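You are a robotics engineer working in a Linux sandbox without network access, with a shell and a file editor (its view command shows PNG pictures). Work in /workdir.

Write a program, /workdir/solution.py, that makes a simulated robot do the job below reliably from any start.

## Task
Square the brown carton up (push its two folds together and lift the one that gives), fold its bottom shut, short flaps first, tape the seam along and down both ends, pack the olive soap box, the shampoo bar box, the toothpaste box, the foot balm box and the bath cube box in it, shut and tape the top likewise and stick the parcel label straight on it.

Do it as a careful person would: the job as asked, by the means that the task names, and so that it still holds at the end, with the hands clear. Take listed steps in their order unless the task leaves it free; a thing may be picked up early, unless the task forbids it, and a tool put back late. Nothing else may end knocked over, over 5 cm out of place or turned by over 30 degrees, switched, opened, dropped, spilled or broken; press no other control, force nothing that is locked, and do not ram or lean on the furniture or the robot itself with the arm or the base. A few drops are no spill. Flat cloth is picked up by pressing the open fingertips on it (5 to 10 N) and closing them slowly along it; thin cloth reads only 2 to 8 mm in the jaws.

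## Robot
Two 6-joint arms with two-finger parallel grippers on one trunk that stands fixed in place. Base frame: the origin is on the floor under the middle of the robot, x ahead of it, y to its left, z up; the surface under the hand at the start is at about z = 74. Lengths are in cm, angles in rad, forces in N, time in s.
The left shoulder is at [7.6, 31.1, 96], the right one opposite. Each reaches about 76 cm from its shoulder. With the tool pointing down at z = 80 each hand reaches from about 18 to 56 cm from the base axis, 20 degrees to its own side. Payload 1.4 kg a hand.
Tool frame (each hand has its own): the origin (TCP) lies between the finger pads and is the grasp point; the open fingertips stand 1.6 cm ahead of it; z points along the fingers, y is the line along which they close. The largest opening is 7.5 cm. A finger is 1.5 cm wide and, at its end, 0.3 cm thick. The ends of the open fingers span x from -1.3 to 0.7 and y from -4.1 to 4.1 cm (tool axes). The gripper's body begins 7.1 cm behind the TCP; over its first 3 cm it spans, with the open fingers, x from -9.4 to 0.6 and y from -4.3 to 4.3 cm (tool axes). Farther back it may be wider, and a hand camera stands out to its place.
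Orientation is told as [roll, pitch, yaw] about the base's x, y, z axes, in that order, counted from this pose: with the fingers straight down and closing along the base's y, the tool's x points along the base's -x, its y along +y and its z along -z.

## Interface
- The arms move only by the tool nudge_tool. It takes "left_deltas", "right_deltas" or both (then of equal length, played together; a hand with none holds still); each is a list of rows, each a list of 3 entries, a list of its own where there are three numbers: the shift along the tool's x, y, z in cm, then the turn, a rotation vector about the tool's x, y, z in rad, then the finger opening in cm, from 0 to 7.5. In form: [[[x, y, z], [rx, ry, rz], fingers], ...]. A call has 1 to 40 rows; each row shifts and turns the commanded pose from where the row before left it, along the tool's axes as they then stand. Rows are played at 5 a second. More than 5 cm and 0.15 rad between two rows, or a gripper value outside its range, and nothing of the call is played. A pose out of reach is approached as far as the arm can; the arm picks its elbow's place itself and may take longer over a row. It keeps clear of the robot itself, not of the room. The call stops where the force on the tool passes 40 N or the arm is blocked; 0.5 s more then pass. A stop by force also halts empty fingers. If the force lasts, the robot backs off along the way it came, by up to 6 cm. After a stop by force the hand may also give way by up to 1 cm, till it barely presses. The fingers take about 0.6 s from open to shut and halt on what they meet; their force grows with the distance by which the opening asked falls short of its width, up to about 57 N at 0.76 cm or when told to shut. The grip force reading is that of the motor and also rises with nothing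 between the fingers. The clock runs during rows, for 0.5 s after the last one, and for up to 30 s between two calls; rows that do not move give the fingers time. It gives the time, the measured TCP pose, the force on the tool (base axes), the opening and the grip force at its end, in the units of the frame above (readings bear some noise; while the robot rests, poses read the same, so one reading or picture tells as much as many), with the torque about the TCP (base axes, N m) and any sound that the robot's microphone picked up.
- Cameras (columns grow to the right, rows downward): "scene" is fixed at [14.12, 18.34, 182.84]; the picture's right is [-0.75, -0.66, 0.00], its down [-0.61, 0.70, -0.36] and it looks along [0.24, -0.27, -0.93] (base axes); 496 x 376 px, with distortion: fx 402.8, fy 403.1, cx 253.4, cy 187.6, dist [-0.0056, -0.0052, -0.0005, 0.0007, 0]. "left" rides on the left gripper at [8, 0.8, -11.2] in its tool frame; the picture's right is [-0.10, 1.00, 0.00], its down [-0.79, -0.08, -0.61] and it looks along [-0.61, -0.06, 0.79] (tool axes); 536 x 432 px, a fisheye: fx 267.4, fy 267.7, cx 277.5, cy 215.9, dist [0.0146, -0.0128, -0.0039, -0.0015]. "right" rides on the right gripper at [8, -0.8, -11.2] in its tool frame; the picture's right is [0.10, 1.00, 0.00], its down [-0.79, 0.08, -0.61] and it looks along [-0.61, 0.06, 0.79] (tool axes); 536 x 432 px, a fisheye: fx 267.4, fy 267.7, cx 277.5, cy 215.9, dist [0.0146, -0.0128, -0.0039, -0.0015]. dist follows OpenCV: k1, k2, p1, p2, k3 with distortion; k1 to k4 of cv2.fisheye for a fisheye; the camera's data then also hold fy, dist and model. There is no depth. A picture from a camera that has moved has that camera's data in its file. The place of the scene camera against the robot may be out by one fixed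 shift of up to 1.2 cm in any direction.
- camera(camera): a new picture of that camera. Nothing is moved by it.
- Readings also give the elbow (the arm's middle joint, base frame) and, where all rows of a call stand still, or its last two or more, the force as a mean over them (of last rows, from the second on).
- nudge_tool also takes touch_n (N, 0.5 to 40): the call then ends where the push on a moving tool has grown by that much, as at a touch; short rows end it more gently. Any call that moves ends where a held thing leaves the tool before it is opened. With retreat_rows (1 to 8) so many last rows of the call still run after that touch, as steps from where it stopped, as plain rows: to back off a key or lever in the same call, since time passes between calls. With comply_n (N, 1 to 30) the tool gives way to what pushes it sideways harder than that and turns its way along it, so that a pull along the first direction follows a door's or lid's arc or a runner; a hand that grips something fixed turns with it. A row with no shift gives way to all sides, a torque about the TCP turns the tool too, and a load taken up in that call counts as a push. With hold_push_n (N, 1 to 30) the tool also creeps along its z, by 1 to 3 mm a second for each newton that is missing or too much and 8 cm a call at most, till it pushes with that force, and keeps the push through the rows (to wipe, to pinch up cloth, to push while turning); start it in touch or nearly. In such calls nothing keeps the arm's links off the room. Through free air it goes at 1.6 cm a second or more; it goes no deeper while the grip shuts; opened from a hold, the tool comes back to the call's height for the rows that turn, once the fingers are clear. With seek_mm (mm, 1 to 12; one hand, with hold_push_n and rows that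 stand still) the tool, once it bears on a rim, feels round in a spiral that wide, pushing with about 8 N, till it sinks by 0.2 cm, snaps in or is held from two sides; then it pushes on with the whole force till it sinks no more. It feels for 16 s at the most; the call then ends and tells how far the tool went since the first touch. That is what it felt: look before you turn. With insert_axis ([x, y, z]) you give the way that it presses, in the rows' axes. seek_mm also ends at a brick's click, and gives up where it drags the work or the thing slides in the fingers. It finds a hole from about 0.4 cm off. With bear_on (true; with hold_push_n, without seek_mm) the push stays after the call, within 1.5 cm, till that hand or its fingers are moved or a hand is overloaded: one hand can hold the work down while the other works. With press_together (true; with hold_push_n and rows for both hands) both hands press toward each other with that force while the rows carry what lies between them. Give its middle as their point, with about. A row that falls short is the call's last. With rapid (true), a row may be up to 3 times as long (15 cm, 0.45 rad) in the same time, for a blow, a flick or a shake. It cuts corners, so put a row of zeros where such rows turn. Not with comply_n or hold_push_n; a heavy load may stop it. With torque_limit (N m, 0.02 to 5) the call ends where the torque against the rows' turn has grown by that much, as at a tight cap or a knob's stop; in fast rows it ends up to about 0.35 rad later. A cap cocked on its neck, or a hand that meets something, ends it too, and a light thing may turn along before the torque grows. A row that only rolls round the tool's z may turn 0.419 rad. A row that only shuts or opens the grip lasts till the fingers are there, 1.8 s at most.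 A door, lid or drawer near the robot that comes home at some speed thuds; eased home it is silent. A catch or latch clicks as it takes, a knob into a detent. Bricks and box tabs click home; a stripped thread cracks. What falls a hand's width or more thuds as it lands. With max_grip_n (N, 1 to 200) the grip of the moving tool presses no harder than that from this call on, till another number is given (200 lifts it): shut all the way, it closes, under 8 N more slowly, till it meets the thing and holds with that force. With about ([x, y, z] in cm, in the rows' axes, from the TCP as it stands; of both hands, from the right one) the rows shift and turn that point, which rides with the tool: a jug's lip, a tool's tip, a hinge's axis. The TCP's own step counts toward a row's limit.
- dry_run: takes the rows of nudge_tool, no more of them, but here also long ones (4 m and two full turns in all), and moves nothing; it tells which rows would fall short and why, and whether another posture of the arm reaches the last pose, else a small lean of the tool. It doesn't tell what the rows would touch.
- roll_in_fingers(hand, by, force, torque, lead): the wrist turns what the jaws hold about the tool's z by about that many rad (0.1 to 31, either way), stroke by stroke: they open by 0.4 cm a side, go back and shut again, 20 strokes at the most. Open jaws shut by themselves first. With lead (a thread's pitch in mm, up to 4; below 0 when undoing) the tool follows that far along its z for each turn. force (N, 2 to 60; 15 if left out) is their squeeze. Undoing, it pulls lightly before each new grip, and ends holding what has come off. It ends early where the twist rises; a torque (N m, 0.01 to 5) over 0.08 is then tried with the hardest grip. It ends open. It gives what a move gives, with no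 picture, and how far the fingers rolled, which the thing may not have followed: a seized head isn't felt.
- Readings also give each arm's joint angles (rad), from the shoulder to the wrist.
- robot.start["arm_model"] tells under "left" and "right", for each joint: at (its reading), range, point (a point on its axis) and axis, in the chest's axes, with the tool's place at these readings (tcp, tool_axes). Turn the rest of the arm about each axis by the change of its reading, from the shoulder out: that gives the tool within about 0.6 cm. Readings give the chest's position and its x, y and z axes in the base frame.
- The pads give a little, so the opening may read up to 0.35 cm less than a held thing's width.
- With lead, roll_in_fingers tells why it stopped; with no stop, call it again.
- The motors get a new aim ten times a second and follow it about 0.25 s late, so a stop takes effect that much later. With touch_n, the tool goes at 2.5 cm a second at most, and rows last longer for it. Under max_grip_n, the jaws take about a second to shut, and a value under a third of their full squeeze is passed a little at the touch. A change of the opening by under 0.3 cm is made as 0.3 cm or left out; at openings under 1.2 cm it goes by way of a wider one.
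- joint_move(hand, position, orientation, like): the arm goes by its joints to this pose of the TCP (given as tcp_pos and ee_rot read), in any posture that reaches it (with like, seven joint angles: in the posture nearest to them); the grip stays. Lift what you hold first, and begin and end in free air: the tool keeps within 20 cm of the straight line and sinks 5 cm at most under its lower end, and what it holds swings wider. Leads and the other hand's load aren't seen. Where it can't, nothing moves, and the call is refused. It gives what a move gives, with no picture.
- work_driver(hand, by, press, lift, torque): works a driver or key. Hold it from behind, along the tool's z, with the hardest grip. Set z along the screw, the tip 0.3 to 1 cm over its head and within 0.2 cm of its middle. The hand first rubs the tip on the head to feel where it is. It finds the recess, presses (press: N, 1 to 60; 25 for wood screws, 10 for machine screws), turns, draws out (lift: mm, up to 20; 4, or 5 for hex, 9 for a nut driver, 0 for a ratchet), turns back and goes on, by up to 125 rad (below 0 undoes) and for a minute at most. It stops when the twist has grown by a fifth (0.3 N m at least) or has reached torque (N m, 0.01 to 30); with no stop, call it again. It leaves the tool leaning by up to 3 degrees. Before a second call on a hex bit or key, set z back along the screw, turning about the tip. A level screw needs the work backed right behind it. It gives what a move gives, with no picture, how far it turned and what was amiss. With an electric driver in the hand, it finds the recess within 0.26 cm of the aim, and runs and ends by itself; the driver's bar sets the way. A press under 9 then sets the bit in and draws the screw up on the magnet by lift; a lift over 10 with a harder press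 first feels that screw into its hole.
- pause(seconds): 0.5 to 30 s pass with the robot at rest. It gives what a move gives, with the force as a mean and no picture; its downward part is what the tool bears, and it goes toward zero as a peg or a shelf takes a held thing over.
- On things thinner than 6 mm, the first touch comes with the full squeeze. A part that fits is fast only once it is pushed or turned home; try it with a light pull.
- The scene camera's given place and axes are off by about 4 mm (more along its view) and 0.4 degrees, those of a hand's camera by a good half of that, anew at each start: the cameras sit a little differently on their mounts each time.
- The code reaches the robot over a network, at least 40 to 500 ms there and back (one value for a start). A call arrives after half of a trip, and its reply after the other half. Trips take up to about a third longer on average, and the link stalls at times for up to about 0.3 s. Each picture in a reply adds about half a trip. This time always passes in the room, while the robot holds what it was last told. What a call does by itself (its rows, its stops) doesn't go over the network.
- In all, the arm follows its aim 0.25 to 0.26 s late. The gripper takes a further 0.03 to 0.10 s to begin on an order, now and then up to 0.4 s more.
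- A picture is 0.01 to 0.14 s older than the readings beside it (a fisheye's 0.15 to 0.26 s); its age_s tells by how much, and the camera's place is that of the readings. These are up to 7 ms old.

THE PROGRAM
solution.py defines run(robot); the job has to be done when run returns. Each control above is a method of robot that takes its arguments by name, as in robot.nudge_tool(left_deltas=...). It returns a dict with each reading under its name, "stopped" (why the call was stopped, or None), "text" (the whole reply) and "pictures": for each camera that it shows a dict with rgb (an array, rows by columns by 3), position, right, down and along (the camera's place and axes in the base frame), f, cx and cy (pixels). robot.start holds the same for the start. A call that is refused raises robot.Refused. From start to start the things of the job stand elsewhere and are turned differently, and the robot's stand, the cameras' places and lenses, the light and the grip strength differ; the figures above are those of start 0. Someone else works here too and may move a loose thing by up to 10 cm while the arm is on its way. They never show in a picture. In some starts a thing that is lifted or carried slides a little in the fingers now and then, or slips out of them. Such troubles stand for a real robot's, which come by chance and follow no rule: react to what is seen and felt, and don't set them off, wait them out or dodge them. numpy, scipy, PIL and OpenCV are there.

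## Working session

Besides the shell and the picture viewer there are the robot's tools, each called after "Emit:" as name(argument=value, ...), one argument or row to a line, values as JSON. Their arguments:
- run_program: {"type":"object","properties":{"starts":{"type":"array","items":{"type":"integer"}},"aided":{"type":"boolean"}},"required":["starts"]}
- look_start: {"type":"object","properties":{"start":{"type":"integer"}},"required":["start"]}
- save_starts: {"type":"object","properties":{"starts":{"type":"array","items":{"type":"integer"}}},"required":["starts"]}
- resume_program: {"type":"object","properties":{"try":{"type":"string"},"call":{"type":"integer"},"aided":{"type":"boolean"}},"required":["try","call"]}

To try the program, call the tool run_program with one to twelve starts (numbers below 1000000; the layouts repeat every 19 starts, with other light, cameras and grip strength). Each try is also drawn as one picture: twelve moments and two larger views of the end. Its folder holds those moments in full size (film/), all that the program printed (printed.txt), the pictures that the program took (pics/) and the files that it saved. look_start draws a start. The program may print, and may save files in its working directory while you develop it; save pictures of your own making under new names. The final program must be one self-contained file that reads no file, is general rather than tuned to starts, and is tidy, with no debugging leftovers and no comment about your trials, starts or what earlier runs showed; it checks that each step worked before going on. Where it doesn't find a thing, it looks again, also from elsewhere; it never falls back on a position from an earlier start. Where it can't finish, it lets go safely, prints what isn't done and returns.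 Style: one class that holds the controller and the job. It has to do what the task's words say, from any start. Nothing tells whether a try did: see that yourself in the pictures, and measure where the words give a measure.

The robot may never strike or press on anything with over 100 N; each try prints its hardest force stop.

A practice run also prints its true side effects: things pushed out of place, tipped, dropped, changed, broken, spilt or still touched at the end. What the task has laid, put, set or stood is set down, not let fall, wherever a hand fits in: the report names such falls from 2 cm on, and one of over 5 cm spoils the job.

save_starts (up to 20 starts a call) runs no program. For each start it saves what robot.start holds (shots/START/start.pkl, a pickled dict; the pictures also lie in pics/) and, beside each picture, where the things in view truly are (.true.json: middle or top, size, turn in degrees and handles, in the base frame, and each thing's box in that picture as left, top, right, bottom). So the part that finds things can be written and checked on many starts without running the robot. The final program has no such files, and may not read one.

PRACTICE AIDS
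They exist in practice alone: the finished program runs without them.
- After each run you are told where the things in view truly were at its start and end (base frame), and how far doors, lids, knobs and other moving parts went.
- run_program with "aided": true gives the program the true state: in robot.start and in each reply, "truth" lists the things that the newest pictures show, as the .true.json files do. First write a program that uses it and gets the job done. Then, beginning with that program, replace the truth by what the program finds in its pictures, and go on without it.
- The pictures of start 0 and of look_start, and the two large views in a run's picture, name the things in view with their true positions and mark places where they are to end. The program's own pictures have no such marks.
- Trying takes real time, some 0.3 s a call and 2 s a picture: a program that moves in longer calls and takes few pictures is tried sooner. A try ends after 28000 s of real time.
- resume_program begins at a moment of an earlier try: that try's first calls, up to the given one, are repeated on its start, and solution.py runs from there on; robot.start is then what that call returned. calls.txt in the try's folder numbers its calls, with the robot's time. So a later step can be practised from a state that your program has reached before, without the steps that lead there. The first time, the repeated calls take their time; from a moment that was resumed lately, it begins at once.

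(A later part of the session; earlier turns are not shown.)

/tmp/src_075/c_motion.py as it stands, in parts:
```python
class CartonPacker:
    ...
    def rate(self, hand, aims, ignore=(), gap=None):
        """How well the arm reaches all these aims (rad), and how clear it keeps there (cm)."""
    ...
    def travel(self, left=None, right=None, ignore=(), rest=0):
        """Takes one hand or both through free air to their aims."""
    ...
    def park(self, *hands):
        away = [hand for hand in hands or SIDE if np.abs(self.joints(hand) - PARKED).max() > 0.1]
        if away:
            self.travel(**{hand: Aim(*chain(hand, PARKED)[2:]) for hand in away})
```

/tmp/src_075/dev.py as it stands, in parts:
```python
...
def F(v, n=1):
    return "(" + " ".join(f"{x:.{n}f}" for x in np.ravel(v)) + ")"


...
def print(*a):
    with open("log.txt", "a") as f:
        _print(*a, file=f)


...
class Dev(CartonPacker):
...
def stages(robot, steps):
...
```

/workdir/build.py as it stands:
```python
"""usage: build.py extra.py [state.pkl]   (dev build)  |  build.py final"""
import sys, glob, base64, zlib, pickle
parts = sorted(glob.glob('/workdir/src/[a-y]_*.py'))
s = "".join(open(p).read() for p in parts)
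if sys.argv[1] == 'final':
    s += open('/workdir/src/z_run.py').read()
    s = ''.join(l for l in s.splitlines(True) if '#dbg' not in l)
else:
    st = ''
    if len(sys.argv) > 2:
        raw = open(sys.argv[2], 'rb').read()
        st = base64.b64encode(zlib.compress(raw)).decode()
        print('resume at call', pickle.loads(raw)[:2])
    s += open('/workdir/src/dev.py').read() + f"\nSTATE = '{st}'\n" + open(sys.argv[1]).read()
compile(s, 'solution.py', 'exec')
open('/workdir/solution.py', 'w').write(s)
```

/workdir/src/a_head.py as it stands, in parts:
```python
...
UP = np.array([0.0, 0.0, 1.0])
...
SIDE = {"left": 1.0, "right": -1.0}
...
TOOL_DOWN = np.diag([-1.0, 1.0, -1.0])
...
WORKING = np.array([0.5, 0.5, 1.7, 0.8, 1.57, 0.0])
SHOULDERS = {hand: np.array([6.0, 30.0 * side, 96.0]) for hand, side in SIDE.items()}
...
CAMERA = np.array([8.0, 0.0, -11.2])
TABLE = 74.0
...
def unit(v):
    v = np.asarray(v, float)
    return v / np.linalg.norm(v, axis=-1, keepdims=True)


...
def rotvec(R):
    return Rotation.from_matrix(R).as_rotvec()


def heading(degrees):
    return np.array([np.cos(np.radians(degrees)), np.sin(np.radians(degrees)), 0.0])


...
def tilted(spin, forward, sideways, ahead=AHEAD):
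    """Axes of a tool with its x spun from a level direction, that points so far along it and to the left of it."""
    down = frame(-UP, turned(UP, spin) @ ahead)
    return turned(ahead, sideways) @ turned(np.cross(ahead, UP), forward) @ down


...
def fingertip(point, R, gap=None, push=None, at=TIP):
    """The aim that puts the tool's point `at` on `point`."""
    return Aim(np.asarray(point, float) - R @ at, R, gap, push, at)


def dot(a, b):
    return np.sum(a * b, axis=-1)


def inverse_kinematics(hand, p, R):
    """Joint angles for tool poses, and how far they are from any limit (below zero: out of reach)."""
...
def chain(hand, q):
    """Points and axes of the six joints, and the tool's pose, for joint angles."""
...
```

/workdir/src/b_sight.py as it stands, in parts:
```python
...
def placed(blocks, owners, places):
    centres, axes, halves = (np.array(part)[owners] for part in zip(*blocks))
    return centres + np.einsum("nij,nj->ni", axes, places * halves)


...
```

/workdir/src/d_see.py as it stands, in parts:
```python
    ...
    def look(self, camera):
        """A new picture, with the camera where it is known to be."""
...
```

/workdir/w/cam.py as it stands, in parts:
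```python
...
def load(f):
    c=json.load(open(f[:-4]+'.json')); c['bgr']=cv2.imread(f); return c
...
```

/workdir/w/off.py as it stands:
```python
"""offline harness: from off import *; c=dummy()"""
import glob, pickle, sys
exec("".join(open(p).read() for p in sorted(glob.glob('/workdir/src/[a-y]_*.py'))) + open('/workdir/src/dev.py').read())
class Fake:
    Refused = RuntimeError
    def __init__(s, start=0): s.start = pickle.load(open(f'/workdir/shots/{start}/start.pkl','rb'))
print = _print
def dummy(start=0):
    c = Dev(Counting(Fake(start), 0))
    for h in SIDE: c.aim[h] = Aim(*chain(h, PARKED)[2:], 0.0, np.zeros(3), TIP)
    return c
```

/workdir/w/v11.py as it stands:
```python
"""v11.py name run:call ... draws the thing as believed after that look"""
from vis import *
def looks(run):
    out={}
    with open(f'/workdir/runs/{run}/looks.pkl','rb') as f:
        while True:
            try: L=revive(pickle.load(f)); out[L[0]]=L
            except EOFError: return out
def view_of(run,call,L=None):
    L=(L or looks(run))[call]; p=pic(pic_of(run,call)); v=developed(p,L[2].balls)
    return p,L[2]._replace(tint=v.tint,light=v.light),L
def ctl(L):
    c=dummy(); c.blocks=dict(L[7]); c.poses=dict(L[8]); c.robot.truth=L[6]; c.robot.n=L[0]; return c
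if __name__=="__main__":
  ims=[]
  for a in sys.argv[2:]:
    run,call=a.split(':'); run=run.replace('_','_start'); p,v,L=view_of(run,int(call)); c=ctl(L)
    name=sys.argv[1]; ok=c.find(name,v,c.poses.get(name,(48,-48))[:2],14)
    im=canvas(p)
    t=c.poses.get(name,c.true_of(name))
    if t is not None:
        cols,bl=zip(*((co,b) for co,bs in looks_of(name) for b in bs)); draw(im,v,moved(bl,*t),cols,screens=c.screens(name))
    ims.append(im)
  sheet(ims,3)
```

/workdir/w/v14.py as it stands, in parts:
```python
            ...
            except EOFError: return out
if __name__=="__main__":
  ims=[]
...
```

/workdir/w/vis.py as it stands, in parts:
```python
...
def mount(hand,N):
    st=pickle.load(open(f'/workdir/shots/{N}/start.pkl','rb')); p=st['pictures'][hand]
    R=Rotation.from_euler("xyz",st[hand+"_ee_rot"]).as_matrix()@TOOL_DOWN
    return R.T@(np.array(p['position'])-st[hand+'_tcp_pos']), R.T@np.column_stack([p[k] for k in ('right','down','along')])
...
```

```bash
cd /workdir/w; ls -lt *.py | head -24 | awk '{print $9,$8}' | tr '\n' ' '; echo; head -c 2500 c2.py; echo; grep -l "log.pkl" *.py
```

```text
v16.py 20:02 v15.py 20:01 v14.py 19:57 s23.py 18:52 s22.py 18:43 p8.py 18:43 p7.py 18:42 c2.py 18:39 c1.py 18:38 p6.py 18:38 v13.py 18:37 p5.py 18:37 v12.py 18:36 v11.py 18:36 dry2.py 18:10 p4.py 18:10 s21.py 18:10 e42.py 18:07 p3.py 18:07 p2.py 18:05 p1.py 18:04 t7.py 18:02 e41.py 17:59 v10.py 17:56 
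from off import *
D=pickle.load(open('err2.pkl','rb'))
def grav(hand,q):
    pts,ax,p,R=chain(hand,q)
    masses=[(1,(pts[1]+pts[2])/2,8),(1,pts[2],6),(2,(pts[2]+pts[3])/2,5),(2,pts[3],4),(3,pts[4],4),(4,pts[4]+3*R[:,2],3),(5,p+R@[-3,0,-9],7)]
    return np.array([sum(np.cross(ax[j],c-pts[j])@(-m*UP) for k,c,m in masses if k>=j) for j in range(6)])/100
runs=list(D); G={(r,x[1]):grav(x[0],x[2]) for r in runs for x in D[r]}
def res(v,sag,mount,detail=False):
    out=[v[:12*len(runs)]/0.06,v[12*len(runs):24*len(runs)]/np.tile([.2,.2,.2,.3,.3,.3],2*len(runs))]; k=v[-5:]*sag; out.append(v[-5:]/0.05); det=[]
    for i,r in enumerate(runs):
        for hand,n,q,P,R,C,_ in D[r]:
            h=list(SIDE).index(hand); o=v[12*i+6*h:][:6]; m=v[12*len(runs)+12*i+6*h:][:6]*mount
            p,Rm=chain(hand,q+o+np.r_[0,k]*G[r,n])[2:]
            tw=cv2.Rodrigues(np.radians(m[3:]))[0]; p=p+Rm@(m[:3]+CAMERA-tw@CAMERA); Rm=Rm@tw
            e=np.r_[p-P,np.degrees(rotvec(Rm@R.T))]; W=np.linalg.inv(np.linalg.cholesky(C+np.diag([.08]*3+[.15]*3)**2)); w=W@e
            out.append(w/(1+w@w/25)**.4); det.append((r[-3:],n,hand[0],e,np.linalg.norm(w)))
    return det if detail else np.concatenate(out)
for sag,mount in ((0,0),(1,0),(0,1),(1,1)):
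    s=least_squares(res,np.zeros(24*len(runs)+5),args=(sag,mount),max_nfev=6); d=res(s.x,sag,mount,True)
    print(sag,mount,round(s.cost),"median miss",F(np.median([x[4] for x in d]),2),"k deg/Nm",F(np.degrees(s.x[-5:]),2),"rms",F(np.sqrt(np.median([x[3]**2 for x in d],0)),2))
    if sag and mount:
        for i,r in enumerate(runs): print(r[-3:],F(np.degrees(s.x[12*i:12*i+12])),F(s.x[12*len(runs)+12*i:][:12]))
print(F(grav("left",WORKING)))

e39.py
v2.py
```

```bash
cd /workdir/w; cat c1.py; timeout 500 python3 c2.py 2>&1 | tail -14
```

```text
"""true tool poses from hand looks -> err.pkl"""
from v11 import *
out={}
for run in sys.argv[1:]:
    run=run.replace('_','_start'); Ls=looks(run); T={}; rows=[]
    for n,L in Ls.items():
        for t in L[6] or []: T[t["name"]]=t
        if L[1]=="scene" or any(L[9].values()): continue
        try: p,v,_=view_of(run,n,Ls)
        except Exception as e: continue
        c=ctl(L); c.robot.truth=list(T.values()); hand=L[1]; parts=[]
        for name in ("gun","feeder",*BOXES):
            t=c.true_of(name)
            if t is not None and (name not in BOXES or abs(T[name]["centre"][2]-74-BOXES[name][2]/2)<0.2): parts+=[(co,b) for co,bs in looks_of(name) for b in moved(bs,*t)]
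        f=T.get("brown carton"); W=T.get("brown carton left wall",T.get("brown carton back wall"))
        if f and W and W["now"] in (2,178) and f["tilt"]==0: parts+=[("card",b) for b in panels(flat_tube(f))]
        elif not f and "brown carton inside" in T and W and W["now"] in (2,178):
            i=T["brown carton inside"]; parts+=[("card",b) for b in panels(flat_tube(dict(centre=np.array(i["top"])+4.5*heading(i["yaw"]+90),yaw=i["yaw"])))]
        cols,blocks=zip(*parts); q=L[3][hand]; P,R=chain(hand,q+L[4][hand])[2:]
        def model(x):
            tw=cv2.Rodrigues(np.radians(x[3:]))[0]; tcp=P+x[:3]
            return v._replace(position=tcp+tw@(v.position-P),R=tw@v.R,balls=np.column_stack([tcp+(v.balls[:,:3]-P)@tw.T,v.balls[:,3]])),blocks
        sp=np.array([1.0]*3+[3.5]*3); fit=fit_edges(model,cols,np.zeros(6),sp,[PLATE],folds=0.3,rounds=8)
        print(run[-3:],n,hand[0],F(fit.values),F(np.sqrt(np.diag(fit.covariance)),2),round(fit.support,2),fit.count) if '-v' in os.environ.get('V','') else 0
        if fit.support>0.7 and fit.count>80: rows.append((hand,n,q,P+fit.values[:3],cv2.Rodrigues(np.radians(fit.values[3:]))[0]@R,fit.covariance,L[4][hand]))
    out[run]=rows; print(run,len(rows))
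pickle.dump(out,open('err2.pkl','wb'))
0 0 1610 median miss (7.24) k deg/Nm (0.00 0.00 0.00 0.00 0.00) rms (0.30 0.29 0.19 0.30 0.25 0.18)
1 0 1534 median miss (7.19) k deg/Nm (0.00 0.07 0.24 3.16 3.45) rms (0.29 0.27 0.21 0.29 0.27 0.16)
0 1 1616 median miss (7.88) k deg/Nm (0.00 0.00 0.00 0.00 0.00) rms (0.24 0.27 0.16 0.35 0.31 0.26)
1 1 1443 median miss (6.23) k deg/Nm (0.01 0.10 0.09 2.04 3.00) rms (0.20 0.24 0.18 0.27 0.27 0.19)
196 (-0.3 1.0 -2.2 2.2 0.3 0.7 0.4 -1.1 1.5 -2.9 0.9 0.1) (-0.1 0.1 0.0 -0.0 0.0 -0.0 0.1 0.1 -0.1 -0.0 0.0 -0.0)
197 (-1.9 3.2 -3.1 4.1 1.0 -2.8 -0.7 1.2 -1.1 0.1 -0.8 0.6) (-0.1 0.2 0.0 -0.0 -0.0 -0.0 -0.3 0.0 0.1 -0.0 -0.1 -0.0)
199 (-1.1 2.8 -3.5 4.5 -0.5 -2.5 1.2 -0.6 0.4 -1.5 2.2 -1.0) (-0.2 0.2 0.1 -0.0 0.0 -0.1 -0.4 -0.1 0.0 -0.0 -0.1 0.0)
200 (-0.6 -1.0 -3.1 1.0 -1.0 -0.8 -0.7 0.9 -1.8 1.9 -1.7 -1.4) (0.1 -0.0 0.0 0.0 0.0 0.0 -0.2 0.0 0.1 -0.0 0.1 -0.0)
203 (1.9 -4.7 7.4 -9.2 0.8 2.7 -0.1 2.3 -4.4 5.2 -1.1 2.4) (0.0 -0.1 0.0 0.0 -0.0 0.0 -0.1 0.1 0.1 -0.0 -0.0 -0.0)
207 (0.9 -2.2 1.6 -3.0 0.9 1.9 1.0 -0.5 0.5 -1.4 1.7 -1.3) (0.1 -0.2 -0.1 -0.0 -0.1 0.0 -0.2 0.1 0.0 -0.0 0.0 -0.0)
(0.0 9.1 4.9 0.1 0.0 -0.0)
```

```bash
cd /workdir; cat > w/e43.py <<'E'

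def many(c):
    rng = np.random.default_rng(5)
    for hand in SIDE:
        done = 0
        for _ in range(3000):
            target = np.array([*c.carton.centre[:2], TABLE]) + [*rng.uniform(-8, 8, 2), 0] + np.array([0, 9 * SIDE[hand], 0])
            post = rng.uniform(0, 360), rng.uniform(-25, 70), rng.uniform(-60, 60)
            R = tilted(*post, unit((target - SHOULDERS[hand]) * [1, 1, 0]))
            sight = R @ (heading(25) @ [[0, 0, 1], [-1, 0, 0], [0, 0, 0]])
            if sight[2] > -0.42 or R[2, 2] < -0.8 and rng.random() < 0.7:
                continue
            aim = fingertip(target - rng.uniform(22, 34) * sight, R, 7.5, None, CAMERA)
            reach, clear = c.rate(hand, [aim])
            if reach < 0.08 or clear < 3:
                continue
            try:
                c.travel(**{hand: aim}, rest=2)
            except Trouble as e:
                print("skip", e); continue
            c.look(hand); done += 1
            if done == 30:
                break
        c.park(hand)

def run(robot):
    stages(robot, [("survey", Dev.survey), ("many", many)])
E
python3 build.py w/e43.py
```

```text
(no output)
```

Emit:
run_program(
  starts=[193,199,200,203],
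  aided=true,
)

```text
start 193: the program ran to its end; ended at 322 s after 155 calls; force stops 0; side effects: none; picture: runs/076_start193/film.png
truly, at the start (base frame, cm): brown carton middle [28.8, -5.6, 74.2], turned -66.0 degrees; olive soap box middle [28.3, 23.9, 75.5], turned -98.0 degrees; brown carton inside top [24.8, -7.4, 82.3], turned -66.0 degrees; shampoo bar box middle [32.6, 46.3, 75.5], turned -104.0 degrees; toothpaste box middle [53.8, 0.1, 75.5], turned 0.0 degrees; foot balm box middle [49.9, 40.3, 75.8], turned 21.0 degrees; bath cube box middle [48.4, 17.4, 75.6], turned -114.0 degrees; parcel label middle [59.5, -30.9, 81.5], turned -114.0 degrees; brown carton left wall middle [27.4, -2.4, 74.8], turned to 2.0 degrees (shut 90.0, open 0.0); brown carton front top flap middle [37.2, -1.9, 74.2], turned to 0.0 degrees (shut 90.0, open 0.0); brown carton left top flap middle [35.4, 1.1, 74.8], turned to 0.0 degrees (shut 90.0, open 0.0); brown carton back wall middle [35.3, -20.2, 75.1], turned to 178.0 degrees (shut 90.0, open 0.0); brown carton front bottom flap middle [20.5, -9.3, 74.2], turned to 0.0 degrees (shut 90.0, open 0.0); brown carton left bottom flap middle [19.4, -6.0, 74.8], turned to 0.0 degrees (shut 90.0, open 0.0); brown carton back top flap middle [43.7, -16.5, 75.1], turned to 0.0 degrees (shut 90.0, open 0.0); brown carton back bottom flap middle [27.0, -23.9, 75.1], turned to 0.0 degrees (shut 90.0, open 0.0)
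truly, at the end (base frame, cm): brown carton middle [28.8, -5.6, 74.2], turned -66.0 degrees; olive soap box middle [28.3, 23.9, 75.5], turned -98.0 degrees; brown carton inside top [24.8, -7.4, 82.3], turned -66.0 degrees; shampoo bar box middle [32.6, 46.3, 75.5], turned -104.0 degrees; toothpaste box middle [53.8, 0.1, 75.5], turned 0.0 degrees; foot balm box middle [49.9, 40.3, 75.8], turned 21.0 degrees; bath cube box middle [48.4, 17.4, 75.6], turned -114.0 degrees; parcel label middle [59.5, -30.9, 81.5], turned -114.0 degrees; blue tape gun middle [36.2, -48.5, 76.9], turned 22.0 degrees
truly, parts that move: brown carton left wall turns from 90 (shut) to 0 (open) degrees: 2 at the start, 2 to 2 on the way, 2 at the end; brown carton front top flap turns from 90 (shut) to 0 (open) degrees: 0 at the start, 0 to 0 on the way, 0 at the end; brown carton left top flap turns from 90 (shut) to 0 (open) degrees: 0 at the start, 0 to 0 on the way, 0 at the end; brown carton back wall turns from 90 (shut) to 0 (open) degrees: 178 at the start, 178 to 178 on the way, 178 at the end; brown carton front bottom flap turns from 90 (shut) to 0 (open) degrees: 0 at the start, 0 to 0 on the way, 0 at the end; brown carton left bottom flap turns from 90 (shut) to 0 (open) degrees: 0 at the start, 0 to 0 on the way, 0 at the end; brown carton back top flap turns from 90 (shut) to 0 (open) degrees: 0 at the start, 0 to 0 on the way, 0 at the end; brown carton back bottom flap turns from 90 (shut) to 0 (open) degrees: 0 at the start, 0 to 0 on the way, 0 at the end
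done

start 199: the program ran to its end; ended at 441 s after 159 calls; force stops 0; side effects: none; picture: runs/076_start199/film.png
truly, at the start (base frame, cm): brown carton middle [43.5, -4.0, 74.2], turned -92.0 degrees; olive soap box middle [64.8, 28.6, 75.5], turned 84.0 degrees; brown carton inside top [39.1, -3.8, 82.3], turned -92.0 degrees; shampoo bar box middle [45.2, 16.5, 75.5], turned 61.0 degrees; toothpaste box middle [48.1, 35.6, 75.5], turned -96.0 degrees; foot balm box middle [54.1, 23.3, 75.8], turned -109.0 degrees; bath cube box middle [32.2, 35.6, 75.6], turned 62.0 degrees; parcel label middle [69.4, -31.8, 81.5], turned -66.0 degrees; brown carton left bottom flap middle [34.9, -0.2, 74.8], turned to 0.0 degrees (shut 90.0, open 0.0); brown carton front bottom flap middle [34.4, -3.7, 74.2], turned to 0.0 degrees (shut 90.0, open 0.0); brown carton back bottom flap middle [33.8, -19.7, 75.1], turned to 0.0 degrees (shut 90.0, open 0.0); brown carton left wall middle [43.7, -0.5, 74.8], turned to 2.0 degrees (shut 90.0, open 0.0); brown carton right bottom flap middle [34.1, -23.2, 74.5], turned to -0.0 degrees (shut 90.0, open 0.0); brown carton back wall middle [42.9, -20.0, 75.1], turned to 178.0 degrees (shut 90.0, open 0.0); brown carton left top flap middle [52.4, -0.8, 74.8], turned to 0.0 degrees (shut 90.0, open 0.0); brown carton right wall middle [42.8, -23.5, 74.5], turned to 2.0 degrees (shut 90.0, open 0.0)
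truly, at the end (base frame, cm): brown carton middle [43.5, -4.0, 74.2], turned -92.0 degrees; olive soap box middle [64.8, 28.6, 75.5], turned 84.0 degrees; brown carton inside top [39.1, -3.8, 82.3], turned -92.0 degrees; shampoo bar box middle [45.2, 16.5, 75.5], turned 61.0 degrees; toothpaste box middle [48.1, 35.6, 75.5], turned -96.0 degrees; foot balm box middle [54.1, 23.3, 75.8], turned -109.0 degrees; bath cube box middle [32.2, 35.6, 75.6], turned 62.0 degrees; parcel label middle [69.4, -31.8, 81.5], turned -66.0 degrees
truly, parts that move: brown carton left bottom flap turns from 90 (shut) to 0 (open) degrees: 0 at the start, 0 to 0 on the way, 0 at the end; brown carton front bottom flap turns from 90 (shut) to 0 (open) degrees: 0 at the start, 0 to 0 on the way, 0 at the end; brown carton back bottom flap turns from 90 (shut) to 0 (open) degrees: 0 at the start, 0 to 0 on the way, 0 at the end; brown carton left wall turns from 90 (shut) to 0 (open) degrees: 2 at the start, 2 to 2 on the way, 2 at the end; brown carton right bottom flap turns from 90 (shut) to 0 (open) degrees: -0 at the start, -0 to -0 on the way, -0 at the end; brown carton back wall turns from 90 (shut) to 0 (open) degrees: 178 at the start, 178 to 178 on the way, 178 at the end; brown carton left top flap turns from 90 (shut) to 0 (open) degrees: 0 at the start, 0 to 0 on the way, 0 at the end; brown carton right wall turns from 90 (shut) to 0 (open) degrees: 2 at the start, 2 to 2 on the way, 2 at the end
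done

start 200: the program ran to its end; ended at 369 s after 151 calls; force stops 0; side effects: none; picture: runs/076_start200/film.png
truly, at the start (base frame, cm): brown carton middle [49.0, -12.0, 74.2], turned -90.0 degrees; olive soap box middle [67.0, -5.3, 75.5], turned 80.0 degrees; brown carton inside top [44.5, -12.0, 82.3], turned -90.0 degrees; shampoo bar box middle [41.2, 14.7, 75.5], turned -173.0 degrees; toothpaste box middle [39.0, 27.4, 75.5], turned -172.0 degrees; foot balm box middle [71.0, 13.0, 75.8], turned 151.0 degrees; bath cube box middle [59.7, 20.7, 75.6], turned 161.0 degrees; parcel label middle [71.0, -40.0, 81.5], turned -90.0 degrees; brown carton front bottom flap middle [39.9, -12.0, 74.2], turned to 0.0 degrees (shut 90.0, open 0.0); brown carton back bottom flap middle [39.9, -28.0, 75.1], turned to 0.0 degrees (shut 90.0, open 0.0); brown carton left bottom flap middle [40.3, -8.5, 74.8], turned to 0.0 degrees (shut 90.0, open 0.0); brown carton back wall middle [49.0, -28.0, 75.1], turned to 178.0 degrees (shut 90.0, open 0.0); brown carton left wall middle [49.0, -8.5, 74.8], turned to 2.0 degrees (shut 90.0, open 0.0); brown carton front top flap middle [58.1, -12.0, 74.2], turned to 0.0 degrees (shut 90.0, open 0.0); brown carton left top flap middle [57.7, -8.5, 74.8], turned to 0.0 degrees (shut 90.0, open 0.0); brown carton back top flap middle [58.1, -28.0, 75.1], turned to 0.0 degrees (shut 90.0, open 0.0)
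truly, at the end (base frame, cm): brown carton middle [49.0, -12.0, 74.2], turned -90.0 degrees; olive soap box middle [67.0, -5.3, 75.5], turned 80.0 degrees; brown carton inside top [44.5, -12.0, 82.3], turned -90.0 degrees; shampoo bar box middle [41.2, 14.7, 75.5], turned -173.0 degrees; toothpaste box middle [39.0, 27.4, 75.5], turned -172.0 degrees; foot balm box middle [71.0, 13.0, 75.8], turned 151.0 degrees; bath cube box middle [59.7, 20.7, 75.6], turned 161.0 degrees; parcel label middle [71.0, -40.0, 81.5], turned -90.0 degrees
truly, parts that move: brown carton front bottom flap turns from 90 (shut) to 0 (open) degrees: 0 at the start, 0 to 0 on the way, 0 at the end; brown carton back bottom flap turns from 90 (shut) to 0 (open) degrees: 0 at the start, 0 to 0 on the way, 0 at the end; brown carton left bottom flap turns from 90 (shut) to 0 (open) degrees: 0 at the start, 0 to 0 on the way, 0 at the end; brown carton back wall turns from 90 (shut) to 0 (open) degrees: 178 at the start, 178 to 178 on the way, 178 at the end; brown carton left wall turns from 90 (shut) to 0 (open) degrees: 2 at the start, 2 to 2 on the way, 2 at the end; brown carton front top flap turns from 90 (shut) to 0 (open) degrees: 0 at the start, 0 to 0 on the way, 0 at the end; brown carton left top flap turns from 90 (shut) to 0 (open) degrees: 0 at the start, 0 to 0 on the way, 0 at the end; brown carton back top flap turns from 90 (shut) to 0 (open) degrees: 0 at the start, 0 to 0 on the way, 0 at the end
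done

start 203: the program ran to its end; ended at 356 s after 156 calls; force stops 0; side effects: none; picture: runs/076_start203/film.png
truly, at the start (base frame, cm): brown carton middle [44.2, -6.5, 74.2], turned -82.0 degrees; olive soap box middle [48.7, 33.0, 75.5], turned -101.0 degrees; brown carton inside top [39.8, -7.1, 82.3], turned -82.0 degrees; shampoo bar box middle [38.2, 35.6, 75.5], turned -175.0 degrees; toothpaste box middle [44.3, 16.3, 75.5], turned 161.0 degrees; foot balm box middle [66.6, -17.0, 75.8], turned 125.0 degrees; bath cube box middle [66.2, 1.9, 75.6], turned -72.0 degrees; parcel label middle [68.5, -32.9, 81.5], turned -111.0 degrees; brown carton front bottom flap middle [35.2, -7.8, 74.2], turned to 0.0 degrees (shut 90.0, open 0.0); brown carton left bottom flap middle [35.1, -4.3, 74.8], turned to 0.0 degrees (shut 90.0, open 0.0); brown carton back bottom flap middle [37.6, -23.6, 75.1], turned to 0.0 degrees (shut 90.0, open 0.0); brown carton left wall middle [43.7, -3.0, 74.8], turned to 2.0 degrees (shut 90.0, open 0.0); brown carton back wall middle [46.6, -22.3, 75.1], turned to 178.0 degrees (shut 90.0, open 0.0); brown carton left top flap middle [52.4, -1.7, 74.8], turned to 0.0 degrees (shut 90.0, open 0.0); brown carton front top flap middle [53.3, -5.1, 74.2], turned to 0.0 degrees (shut 90.0, open 0.0); brown carton back top flap middle [55.6, -20.9, 75.1], turned to 0.0 degrees (shut 90.0, open 0.0)
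truly, at the end (base frame, cm): brown carton middle [44.2, -6.5, 74.2], turned -82.0 degrees; olive soap box middle [48.7, 33.0, 75.5], turned -101.0 degrees; brown carton inside top [39.8, -7.1, 82.3], turned -82.0 degrees; shampoo bar box middle [38.2, 35.6, 75.5], turned -175.0 degrees; toothpaste box middle [44.3, 16.3, 75.5], turned 161.0 degrees; foot balm box middle [66.6, -17.0, 75.8], turned 125.0 degrees; bath cube box middle [66.2, 1.9, 75.6], turned -72.0 degrees; parcel label middle [68.5, -32.9, 81.5], turned -111.0 degrees
truly, parts that move: brown carton front bottom flap turns from 90 (shut) to 0 (open) degrees: 0 at the start, 0 to 0 on the way, 0 at the end; brown carton left bottom flap turns from 90 (shut) to 0 (open) degrees: 0 at the start, 0 to 0 on the way, 0 at the end; brown carton back bottom flap turns from 90 (shut) to 0 (open) degrees: 0 at the start, 0 to 0 on the way, 0 at the end; brown carton left wall turns from 90 (shut) to 0 (open) degrees: 2 at the start, 2 to 2 on the way, 2 at the end; brown carton back wall turns from 90 (shut) to 0 (open) degrees: 178 at the start, 178 to 178 on the way, 178 at the end; brown carton left top flap turns from 90 (shut) to 0 (open) degrees: 0 at the start, 0 to 0 on the way, 0 at the end; brown carton front top flap turns from 90 (shut) to 0 (open) degrees: 0 at the start, 0 to 0 on the way, 0 at the end; brown carton back top flap turns from 90 (shut) to 0 (open) degrees: 0 at the start, 0 to 0 on the way, 0 at the end
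done
```

```bash
cd /workdir/w; export OMP_NUM_THREADS=1; time python3 c1.py 076_193 076_199 076_200 076_203; cat > c3.py <<'E'
from off import *
D=pickle.load(open('err2.pkl','rb'))
def grav(hand,q):
    pts,ax,p,R=chain(hand,q)
    masses=[(1,(pts[1]+pts[2])/2,8),(1,pts[2],6),(2,(pts[2]+pts[3])/2,5),(2,pts[3],4),(3,pts[4],4),(4,pts[4]+3*R[:,2],3),(5,p+R@[-3,0,-9],7),(5,p+R@CAMERA,1)]
    return np.array([sum(np.cross(ax[j],c-pts[j])@(-m*UP) for k,c,m in masses if k>=j) for j in range(6)])/100
def data(r,hand):
    X=[x for x in D[r] if x[0]==hand]
    return (np.array([x[2] for x in X]),np.array([x[3] for x in X]),np.array([x[4] for x in X]),np.array([np.linalg.inv(np.linalg.cholesky(x[5]+np.diag([.1]*3+[.15]*3)**2)) for x in X]),np.array([grav(hand,x[2]) for x in X]),np.array([x[6] for x in X]),np.array([x[1] for x in X]))
def err(v,hand,d):
    q,P,R,W,G=d[:5]; p,Rm=chain(hand,q+v[:6]+v[6:12]*G+v[12:18]*np.tanh(G/0.05))[2:]
    m=v[18:24]; tw=cv2.Rodrigues(m[3:])[0]; p=p+Rm@m[:3]; Rm=Rm@tw
    return np.column_stack([p+v[24:27]-P,np.degrees(rotvec(Rm@np.swapaxes(R,1,2)))])
def fit(hand,d,sag,lash,mount,base=0,keep=None):
    sp=np.r_[[.1]*6,np.array([1e-9,.003,.003,.05,.05,.05])*sag+1e-9,np.array([0,0,0,.03,.03,.03])*lash+1e-9,np.array([.3]*3+[.05]*3)*mount+1e-9,np.array([.5]*3)*base+1e-9]
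    def res(u):
        w=np.einsum('nij,nj->ni',d[3],err(u*sp,hand,d))
        if keep is not None: w=w[keep]
        return np.r_[u,(w/(1+dot(w,w)[:,None]/16)**.4).ravel()]
    u=np.zeros(27); u[:6]=d[5][-1]/.1
    s=least_squares(res,u,max_nfev=40); return s.x*sp,s.cost
if __name__=="__main__":
  for r in D:
    for hand in SIDE:
        d=data(r,hand); print(r[-3:],hand,len(d[0]),"online",F(np.degrees(d[5][-1])),"rms",F(np.sqrt(np.median(err(np.r_[d[5][-1],np.zeros(21)],hand,d)**2,0))*1.48,2))
        for mode in ((0,0,0),(1,0,0),(0,1,0),(0,0,1),(1,1,1,1)):
            v,c=fit(hand,d,*mode); e=err(v,hand,d)
            print("   ",mode,round(c),F(np.degrees(v[:6])),"rms",F(np.sqrt(np.median(e**2,0))*1.48,2),*([F(np.degrees(v[7:12]),2)] if mode[0] else []),*([F(np.degrees(v[15:18]))] if mode[1] else []),*([F(v[18:21])+F(np.degrees(v[21:24]))] if mode[2] else []),*([F(v[24:])] if mode[3:] else []))
E
time python3 c3.py | cut -c1-230
```

```text
076_start193 71
076_start199 76
076_start200 72
076_start203 74
193 left 34 online (-0.5 3.1 -2.9 5.5 2.4 -2.7) rms (0.69 0.57 0.47 0.19 0.54 1.36)
    (0, 0, 0) 295 (-0.5 3.6 -4.2 6.4 2.4 -3.4) rms (0.24 0.61 0.47 0.32 0.58 0.50)
    (1, 0, 0) 274 (-0.4 5.0 -5.1 6.4 2.7 -3.3) rms (0.28 0.54 0.40 0.55 0.33 0.58) (-0.13 0.15 0.60 -0.66 0.86)
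    (0, 1, 0) 282 (-0.4 3.6 -4.6 6.6 2.5 -3.4) rms (0.31 0.53 0.50 0.46 0.42 0.50) (0.4 -0.0 0.0)
    (0, 0, 1) 282 (-0.8 3.2 -4.1 6.9 2.1 -2.5) rms (0.34 0.49 0.35 0.35 0.65 0.41) (0.1 -0.1 0.4)(-0.2 -0.3 1.4)
    (1, 1, 1, 1) 103 (0.8 1.1 -0.9 4.3 2.3 -1.2) rms (0.07 0.11 0.14 0.17 0.16 0.26) (-0.05 0.28 0.21 -0.19 1.66) (0.1 0.2 -0.1) (0.0 -0.1 0.2)(0.0 -0.1 1.0) (1.9 0.0 0.1)
193 right 37 online (0.7 -1.9 1.9 -1.7 1.3 1.6) rms (0.22 0.18 0.48 0.47 0.38 0.99)
    (0, 0, 0) 166 (0.4 -1.3 2.0 -2.7 0.9 1.8) rms (0.15 0.15 0.24 0.32 0.39 0.20)
    (1, 0, 0) 149 (0.4 -2.1 2.3 -2.4 0.9 1.8) rms (0.13 0.13 0.11 0.28 0.34 0.24) (0.10 -0.07 0.54 -0.20 0.77)
    (0, 1, 0) 161 (0.4 -1.3 2.0 -2.6 0.9 1.8) rms (0.14 0.13 0.23 0.32 0.30 0.24) (0.1 -0.0 0.1)
    (0, 0, 1) 163 (0.4 -1.3 2.1 -2.7 0.8 1.4) rms (0.14 0.14 0.22 0.34 0.40 0.23) (-0.0 -0.0 -0.1)(0.1 -0.1 0.4)
    (1, 1, 1, 1) 111 (-0.1 -0.9 1.1 -2.3 0.9 1.0) rms (0.07 0.10 0.12 0.26 0.22 0.25) (0.05 0.00 0.31 -0.54 -0.43) (0.0 0.0 0.1) (-0.0 -0.0 0.2)(0.1 -0.1 0.3) (-0.4 0.3 0.2)
199 left 38 online (-0.5 1.9 -1.5 4.4 -0.2 -0.8) rms (1.77 0.20 0.21 0.22 0.52 1.34)
    (0, 0, 0) 293 (-1.3 3.3 -4.1 5.6 -0.3 -2.5) rms (0.48 0.56 0.20 0.43 0.36 0.39)
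    (1, 0, 0) 282 (-1.3 3.9 -4.2 5.4 -0.3 -2.5) rms (0.40 0.49 0.19 0.51 0.34 0.41) (-0.05 0.01 0.46 -0.18 0.45)
    (0, 1, 0) 284 (-1.4 3.3 -4.1 5.3 -0.3 -2.5) rms (0.43 0.49 0.21 0.46 0.30 0.40) (0.4 -0.1 0.0)
    (0, 0, 1) 270 (-1.4 2.3 -3.3 5.6 -0.4 -2.6) rms (0.37 0.26 0.15 0.48 0.52 0.39) (-0.3 0.1 0.4)(-0.2 0.3 -0.1)
    (1, 1, 1, 1) 71 (-0.3 -0.6 0.3 4.1 -0.3 -1.5) rms (0.07 0.11 0.12 0.10 0.12 0.14) (0.07 -0.00 0.41 0.25 0.23) (0.1 0.1 0.0) (-0.2 0.0 0.1)(-0.0 0.2 0.1) (1.7 -0.0 -0.2)
199 right 38 online (1.4 -1.2 1.2 -0.8 1.9 -1.8) rms (0.55 0.50 0.49 0.19 0.81 1.54)
    (0, 0, 0) 234 (0.9 -0.3 0.8 -1.9 1.9 -1.2) rms (0.23 0.47 0.29 0.36 0.40 0.23)
    (1, 0, 0) 226 (1.0 -0.9 0.9 -1.8 1.9 -1.2) rms (0.23 0.44 0.21 0.41 0.39 0.24) (0.07 -0.04 0.40 0.07 0.24)
    (0, 1, 0) 231 (0.9 -0.3 0.8 -1.9 1.9 -1.2) rms (0.24 0.45 0.28 0.42 0.33 0.22) (0.1 0.1 0.1)
    (0, 0, 1) 157 (1.0 -0.9 1.3 -1.9 2.0 -1.1) rms (0.11 0.16 0.21 0.33 0.36 0.21) (-0.5 -0.0 0.1)(-0.2 0.2 -0.1)
    (1, 1, 1, 1) 99 (0.5 -0.7 0.9 -1.8 2.1 -1.5) rms (0.10 0.09 0.11 0.25 0.24 0.21) (0.05 -0.01 0.18 -0.70 -1.40) (0.1 0.1 0.2) (-0.5 -0.0 0.2)(-0.1 -0.0 -0.1) (-0.3 0.4 0.3)
200 left 35 online (-0.3 0.9 -0.9 3.2 -0.7 0.1) rms (0.77 0.76 0.36 0.40 0.24 0.37)
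    (0, 0, 0) 213 (-1.1 0.9 -0.4 2.5 -1.1 -0.1) rms (0.24 0.48 0.29 0.44 0.43 0.29)
    (1, 0, 0) 211 (-1.1 0.6 -0.6 2.5 -1.1 -0.1) rms (0.25 0.49 0.26 0.40 0.43 0.25) (0.03 0.03 0.17 0.03 0.41)
    (0, 1, 0) 212 (-1.1 0.9 -0.5 2.4 -1.1 -0.1) rms (0.25 0.48 0.30 0.41 0.43 0.26) (0.2 -0.0 0.1)
    (0, 0, 1) 162 (-1.2 0.8 -0.6 2.7 -1.2 0.6) rms (0.17 0.17 0.13 0.37 0.41 0.28) (0.3 -0.1 0.2)(-0.3 -0.3 0.8)
    (1, 1, 1, 1) 85 (-0.4 0.3 0.4 1.6 -0.9 1.1) rms (0.07 0.09 0.16 0.16 0.17 0.30) (0.02 0.04 0.14 0.35 0.26) (0.2 -0.1 0.0) (0.3 -0.1 -0.0)(-0.1 -0.2 0.7) (0.9 0.2 0.2)
200 right 37 online (-0.5 -0.1 0.1 1.5 -1.4 -0.8) rms (1.08 0.22 0.19 0.21 0.35 0.57)
    (0, 0, 0) 213 (-0.6 1.2 -1.4 1.7 -1.6 -1.3) rms (0.31 0.46 0.15 0.29 0.30 0.18)
    (1, 0, 0) 184 (-0.6 1.8 -1.2 1.6 -1.6 -1.3) rms (0.19 0.42 0.13 0.23 0.17 0.23) (-0.05 -0.06 0.37 -0.63 0.15)
    (0, 1, 0) 198 (-0.6 1.2 -1.5 1.6 -1.6 -1.3) rms (0.21 0.44 0.14 0.25 0.20 0.20) (0.2 -0.2 0.0)
    (0, 0, 1) 168 (-0.6 0.2 -1.3 2.5 -1.7 -1.0) rms (0.24 0.28 0.09 0.22 0.27 0.17) (-0.1 0.0 0.6)(0.1 0.1 -0.3)
    (1, 1, 1, 1) 83 (-0.5 -0.6 1.1 1.2 -1.7 -0.8) rms (0.09 0.12 0.07 0.17 0.17 0.17) (0.03 -0.09 0.27 -0.78 -2.20) (0.1 0.1 0.3) (-0.1 0.0 0.2)(0.1 -0.1 -0.4) (0.8 -0.0 0.0)
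203 left 37 online (1.5 -2.6 3.9 -7.0 0.4 1.0) rms (1.16 0.59 0.37 0.19 0.69 2.14)
    (0, 0, 0) 393 (1.5 -3.4 5.5 -7.9 0.5 2.1) rms (0.77 0.84 0.35 0.61 0.87 0.68)
    (1, 0, 0) 364 (1.5 -5.4 5.0 -7.7 0.5 2.2) rms (0.62 0.68 0.25 1.42 0.65 0.65) (0.17 0.09 0.26 1.99 0.79)
    (0, 1, 0) 377 (1.5 -3.5 5.5 -7.8 0.4 2.1) rms (0.70 0.69 0.38 0.96 0.72 0.79) (0.0 0.6 0.1)
    (0, 0, 1) 362 (1.5 -2.1 4.7 -8.1 0.6 2.6) rms (0.69 0.50 0.26 0.53 0.83 0.69) (-0.0 -0.2 -0.7)(0.2 -0.5 0.5)
    (1, 1, 1, 1) 100 (-0.6 -0.6 -0.0 -6.2 -0.1 0.6) rms (0.13 0.09 0.09 0.16 0.25 0.11) (0.05 0.07 0.31 0.27 0.43) (-0.0 0.1 -0.0) (-0.1 -0.1 0.1)(-0.1 -0.2 0.4) (-2.6 -0.2 0.4)
203 right 37 online (-1.1 2.6 -3.1 4.0 -1.3 2.8) rms (0.39 0.61 0.44 0.52 0.45 1.66)
    (0, 0, 0) 296 (-0.7 2.3 -3.1 4.5 -1.3 1.9) rms (0.49 0.54 0.32 0.35 0.27 0.18)
    (1, 0, 0) 264 (-0.9 3.2 -3.2 4.4 -1.3 1.7) rms (0.40 0.50 0.20 0.40 0.30 0.30) (-0.10 -0.00 0.22 -1.05 1.09)
    (0, 1, 0) 281 (-0.9 2.3 -3.1 4.4 -1.3 1.8) rms (0.42 0.55 0.32 0.46 0.20 0.24) (0.3 -0.3 0.1)
    (0, 0, 1) 267 (-1.0 1.3 -3.2 5.4 -1.4 1.8) rms (0.60 0.35 0.25 0.35 0.33 0.16) (0.0 0.1 0.7)(0.1 0.1 -0.2)
    (1, 1, 1, 1) 119 (-0.7 -0.3 0.9 3.1 -1.3 2.6) rms (0.16 0.11 0.14 0.28 0.24 0.19) (0.02 -0.05 0.26 -0.64 -0.87) (0.1 0.1 0.2) (0.1 0.2 -0.0)(0.1 -0.0 -0.8) (1.5 -0.0 0.1)
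real	2m24.170s
user	2m6.624s
sys	0m17.419s

real	0m6.301s
user	0m6.252s
sys	0m0.048s
```

```bash
cd /workdir/w
cat > c4.py <<'E'
from c3 import *
def fit2(hand,d,sp,v0):
    def res(u):
        w=np.einsum('nij,nj->ni',d[3],err(v0+u*sp,hand,d)); return np.r_[u,(w/(1+dot(w,w)[:,None]/16)**.4).ravel()]
    s=least_squares(res,np.zeros(27),max_nfev=60); return v0+s.x*sp,s.cost
base=np.r_[[.06]*6,[1e-9]*18,2,2,2]; mount=base.copy(); mount[18:24]=[.3]*3+[.006]*3
sag=np.zeros(27); sag[9]=np.radians(.3); sag2=sag.copy(); sag2[7:9]=np.radians([.04,.04]); sag3=sag2.copy(); sag3[15:18]=np.radians(.1)
for r in D:
    for hand in SIDE:
        d=data(r,hand); cs=[fit2(hand,d,sp,v0) for sp,v0 in ((base,0*sag),(base,sag),(mount,0*sag),(mount,sag),(mount,sag2),(mount,sag3))]
        v=cs[3][0]; st=pickle.load(open(f'/workdir/shots/{int(r[-3:])%19}/start.pkl','rb'))
        q0=inverse_kinematics(hand,np.array(st[hand+'_tcp_pos']),Rotation.from_euler("xyz",st[hand+"_ee_rot"]).as_matrix()@TOOL_DOWN)[0]
        e=lambda q:F(chain(hand,q+v[:6]+v[6:12]*grav(hand,q))[2]+v[24:]-chain(hand,q)[2])
        print(r[-3:],hand[0],[round(c) for _,c in cs],F(np.degrees(v[:6])),"base",F(v[24:]),"cam",F(v[18:21]+np.cross(v[21:24],CAMERA)),F(np.degrees(v[21:24])),"start",e(q0),"work",e(WORKING))
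E
python3 c4.py
```

```text
193 l [161, 150, 134, 121, 120, 110] (0.7 0.3 0.6 4.6 2.3 -2.3) base (2.0 -0.1 -0.2) cam (0.0 -0.2 0.2) (0.0 -0.2 0.0) start (0.2 -1.0 -0.0) work (0.1 1.4 -0.4)
193 r [129, 124, 126, 117, 115, 121] (-0.2 -0.4 1.1 -2.5 0.9 1.3) base (-0.5 0.3 0.4) cam (0.0 -0.0 0.2) (0.1 -0.0 0.0) start (-0.0 -0.2 -0.0) work (0.1 0.3 0.2)
199 l [121, 118, 94, 93, 82, 72] (-0.3 0.7 -0.1 3.9 -0.2 -1.5) base (1.6 0.1 0.0) cam (-0.2 0.0 0.1) (-0.0 0.1 0.0) start (0.1 0.6 0.1) work (0.1 1.1 -0.3)
199 r [206, 200, 123, 112, 109, 117] (0.4 -0.0 0.8 -2.1 2.0 -1.6) base (-0.3 0.4 0.5) cam (-0.5 -0.1 0.3) (-0.1 0.1 -0.0) start (0.3 0.3 0.0) work (0.2 0.2 0.2)
200 l [155, 158, 92, 92, 89, 86] (-0.3 0.9 0.4 1.6 -0.9 0.5) base (0.8 0.3 0.4) cam (0.3 -0.2 0.0) (-0.1 -0.2 0.0) start (0.1 0.7 -0.1) work (-0.2 0.8 -0.3)
200 r [115, 111, 105, 97, 100, 111] (-0.6 -0.2 0.9 0.8 -1.7 -1.2) base (0.8 -0.0 0.3) cam (-0.1 0.1 0.2) (0.0 0.1 -0.0) start (0.1 -0.3 0.2) work (0.0 -0.4 0.1)
203 l [139, 138, 100, 101, 96, 94] (-0.6 0.8 -0.3 -6.4 -0.0 0.3) base (-2.8 -0.1 0.7) cam (-0.0 -0.1 0.3) (-0.1 -0.3 0.0) start (-0.6 1.7 0.2) work (-0.2 -1.0 0.4)
203 r [174, 167, 133, 122, 124, 127] (-0.8 -0.0 0.9 2.8 -1.4 1.8) base (1.5 0.0 0.2) cam (0.1 0.3 -0.0) (0.1 0.1 -0.0) start (0.2 -0.5 0.2) work (0.0 -0.7 0.0)
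```

```bash
cd /workdir; grep -n "chain(\|inverse_kinematics(\|joint_torques(\|arm_balls(\|offsets\|scene_error\|scene_shift\|leeway(\|WORKING" src/[b-y]_*.py src/dev.py w/{off,vis,dry2,v11,v13}.py | grep -v "c_motion\|d_see" | cut -c1-220
```

```text
src/b_sight.py:157:        offsets = np.arange(-int(2.5 * widths.max()) - 3, int(2.5 * widths.max()) + 3.1, 0.5)
src/b_sight.py:158:        line = pixels[:, None] + offsets[:, None] * across[:, None]
src/b_sight.py:168:            mass = strength ** 2 * np.exp(-0.5 * ((offsets - (levers @ change)[:, None]) / width) ** 2)
src/b_sight.py:172:            change = covariance @ (levers.T @ (weights * (mass @ offsets) / total) + known @ (mean - values))
src/b_sight.py:174:        near = np.abs(offsets - (levers @ change)[:, None]) < max(1.1, 0.17 * view.lens[0][0] / far)
src/f_flaps.py:72:        q = inverse_kinematics(hand, aim.p, aim.R)[0]
src/f_flaps.py:73:        levers = joint_torques(hand, q, aim.p + aim.R @ aim.at, flap[:, [2, 0]])
src/dev.py:44:        qs = {h: inverse_kinematics(h, *(np.array([pose[k] for _, pose in rows[h]]) for k in (0, 1)))[0] if h in rows
src/dev.py:45:              else inverse_kinematics(h, *self.sent[h])[0] for h in SIDE}
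src/dev.py:51:            cen, rad = arm_balls(h, qa[h], self.tool_balls(h, rows[h][0][0].gap))
src/dev.py:132:            pickle.dump(plain((self.robot.n, camera, view._replace(tint=None, light=None), {h: self.read_joints(h) for h in SIDE}, self.offsets, self.scene_error, self.robot.truth, self.blocks, self.poses,
src/dev.py:188:        cen, rad = arm_balls(hand, self.joints_at(hand, [aim])[0], tool)
w/off.py:10:    for h in SIDE: c.aim[h] = Aim(*chain(h, PARKED)[2:], 0.0, np.zeros(3), TIP)
w/vis.py:15:        q=inverse_kinematics(h,*poses[h])[0] if h in poses else PARKED
w/vis.py:18:        cen,rad=arm_balls(h,q,tool); out.append(np.column_stack([cen,rad+(0.25 if h==cam else 1.5)]))
```

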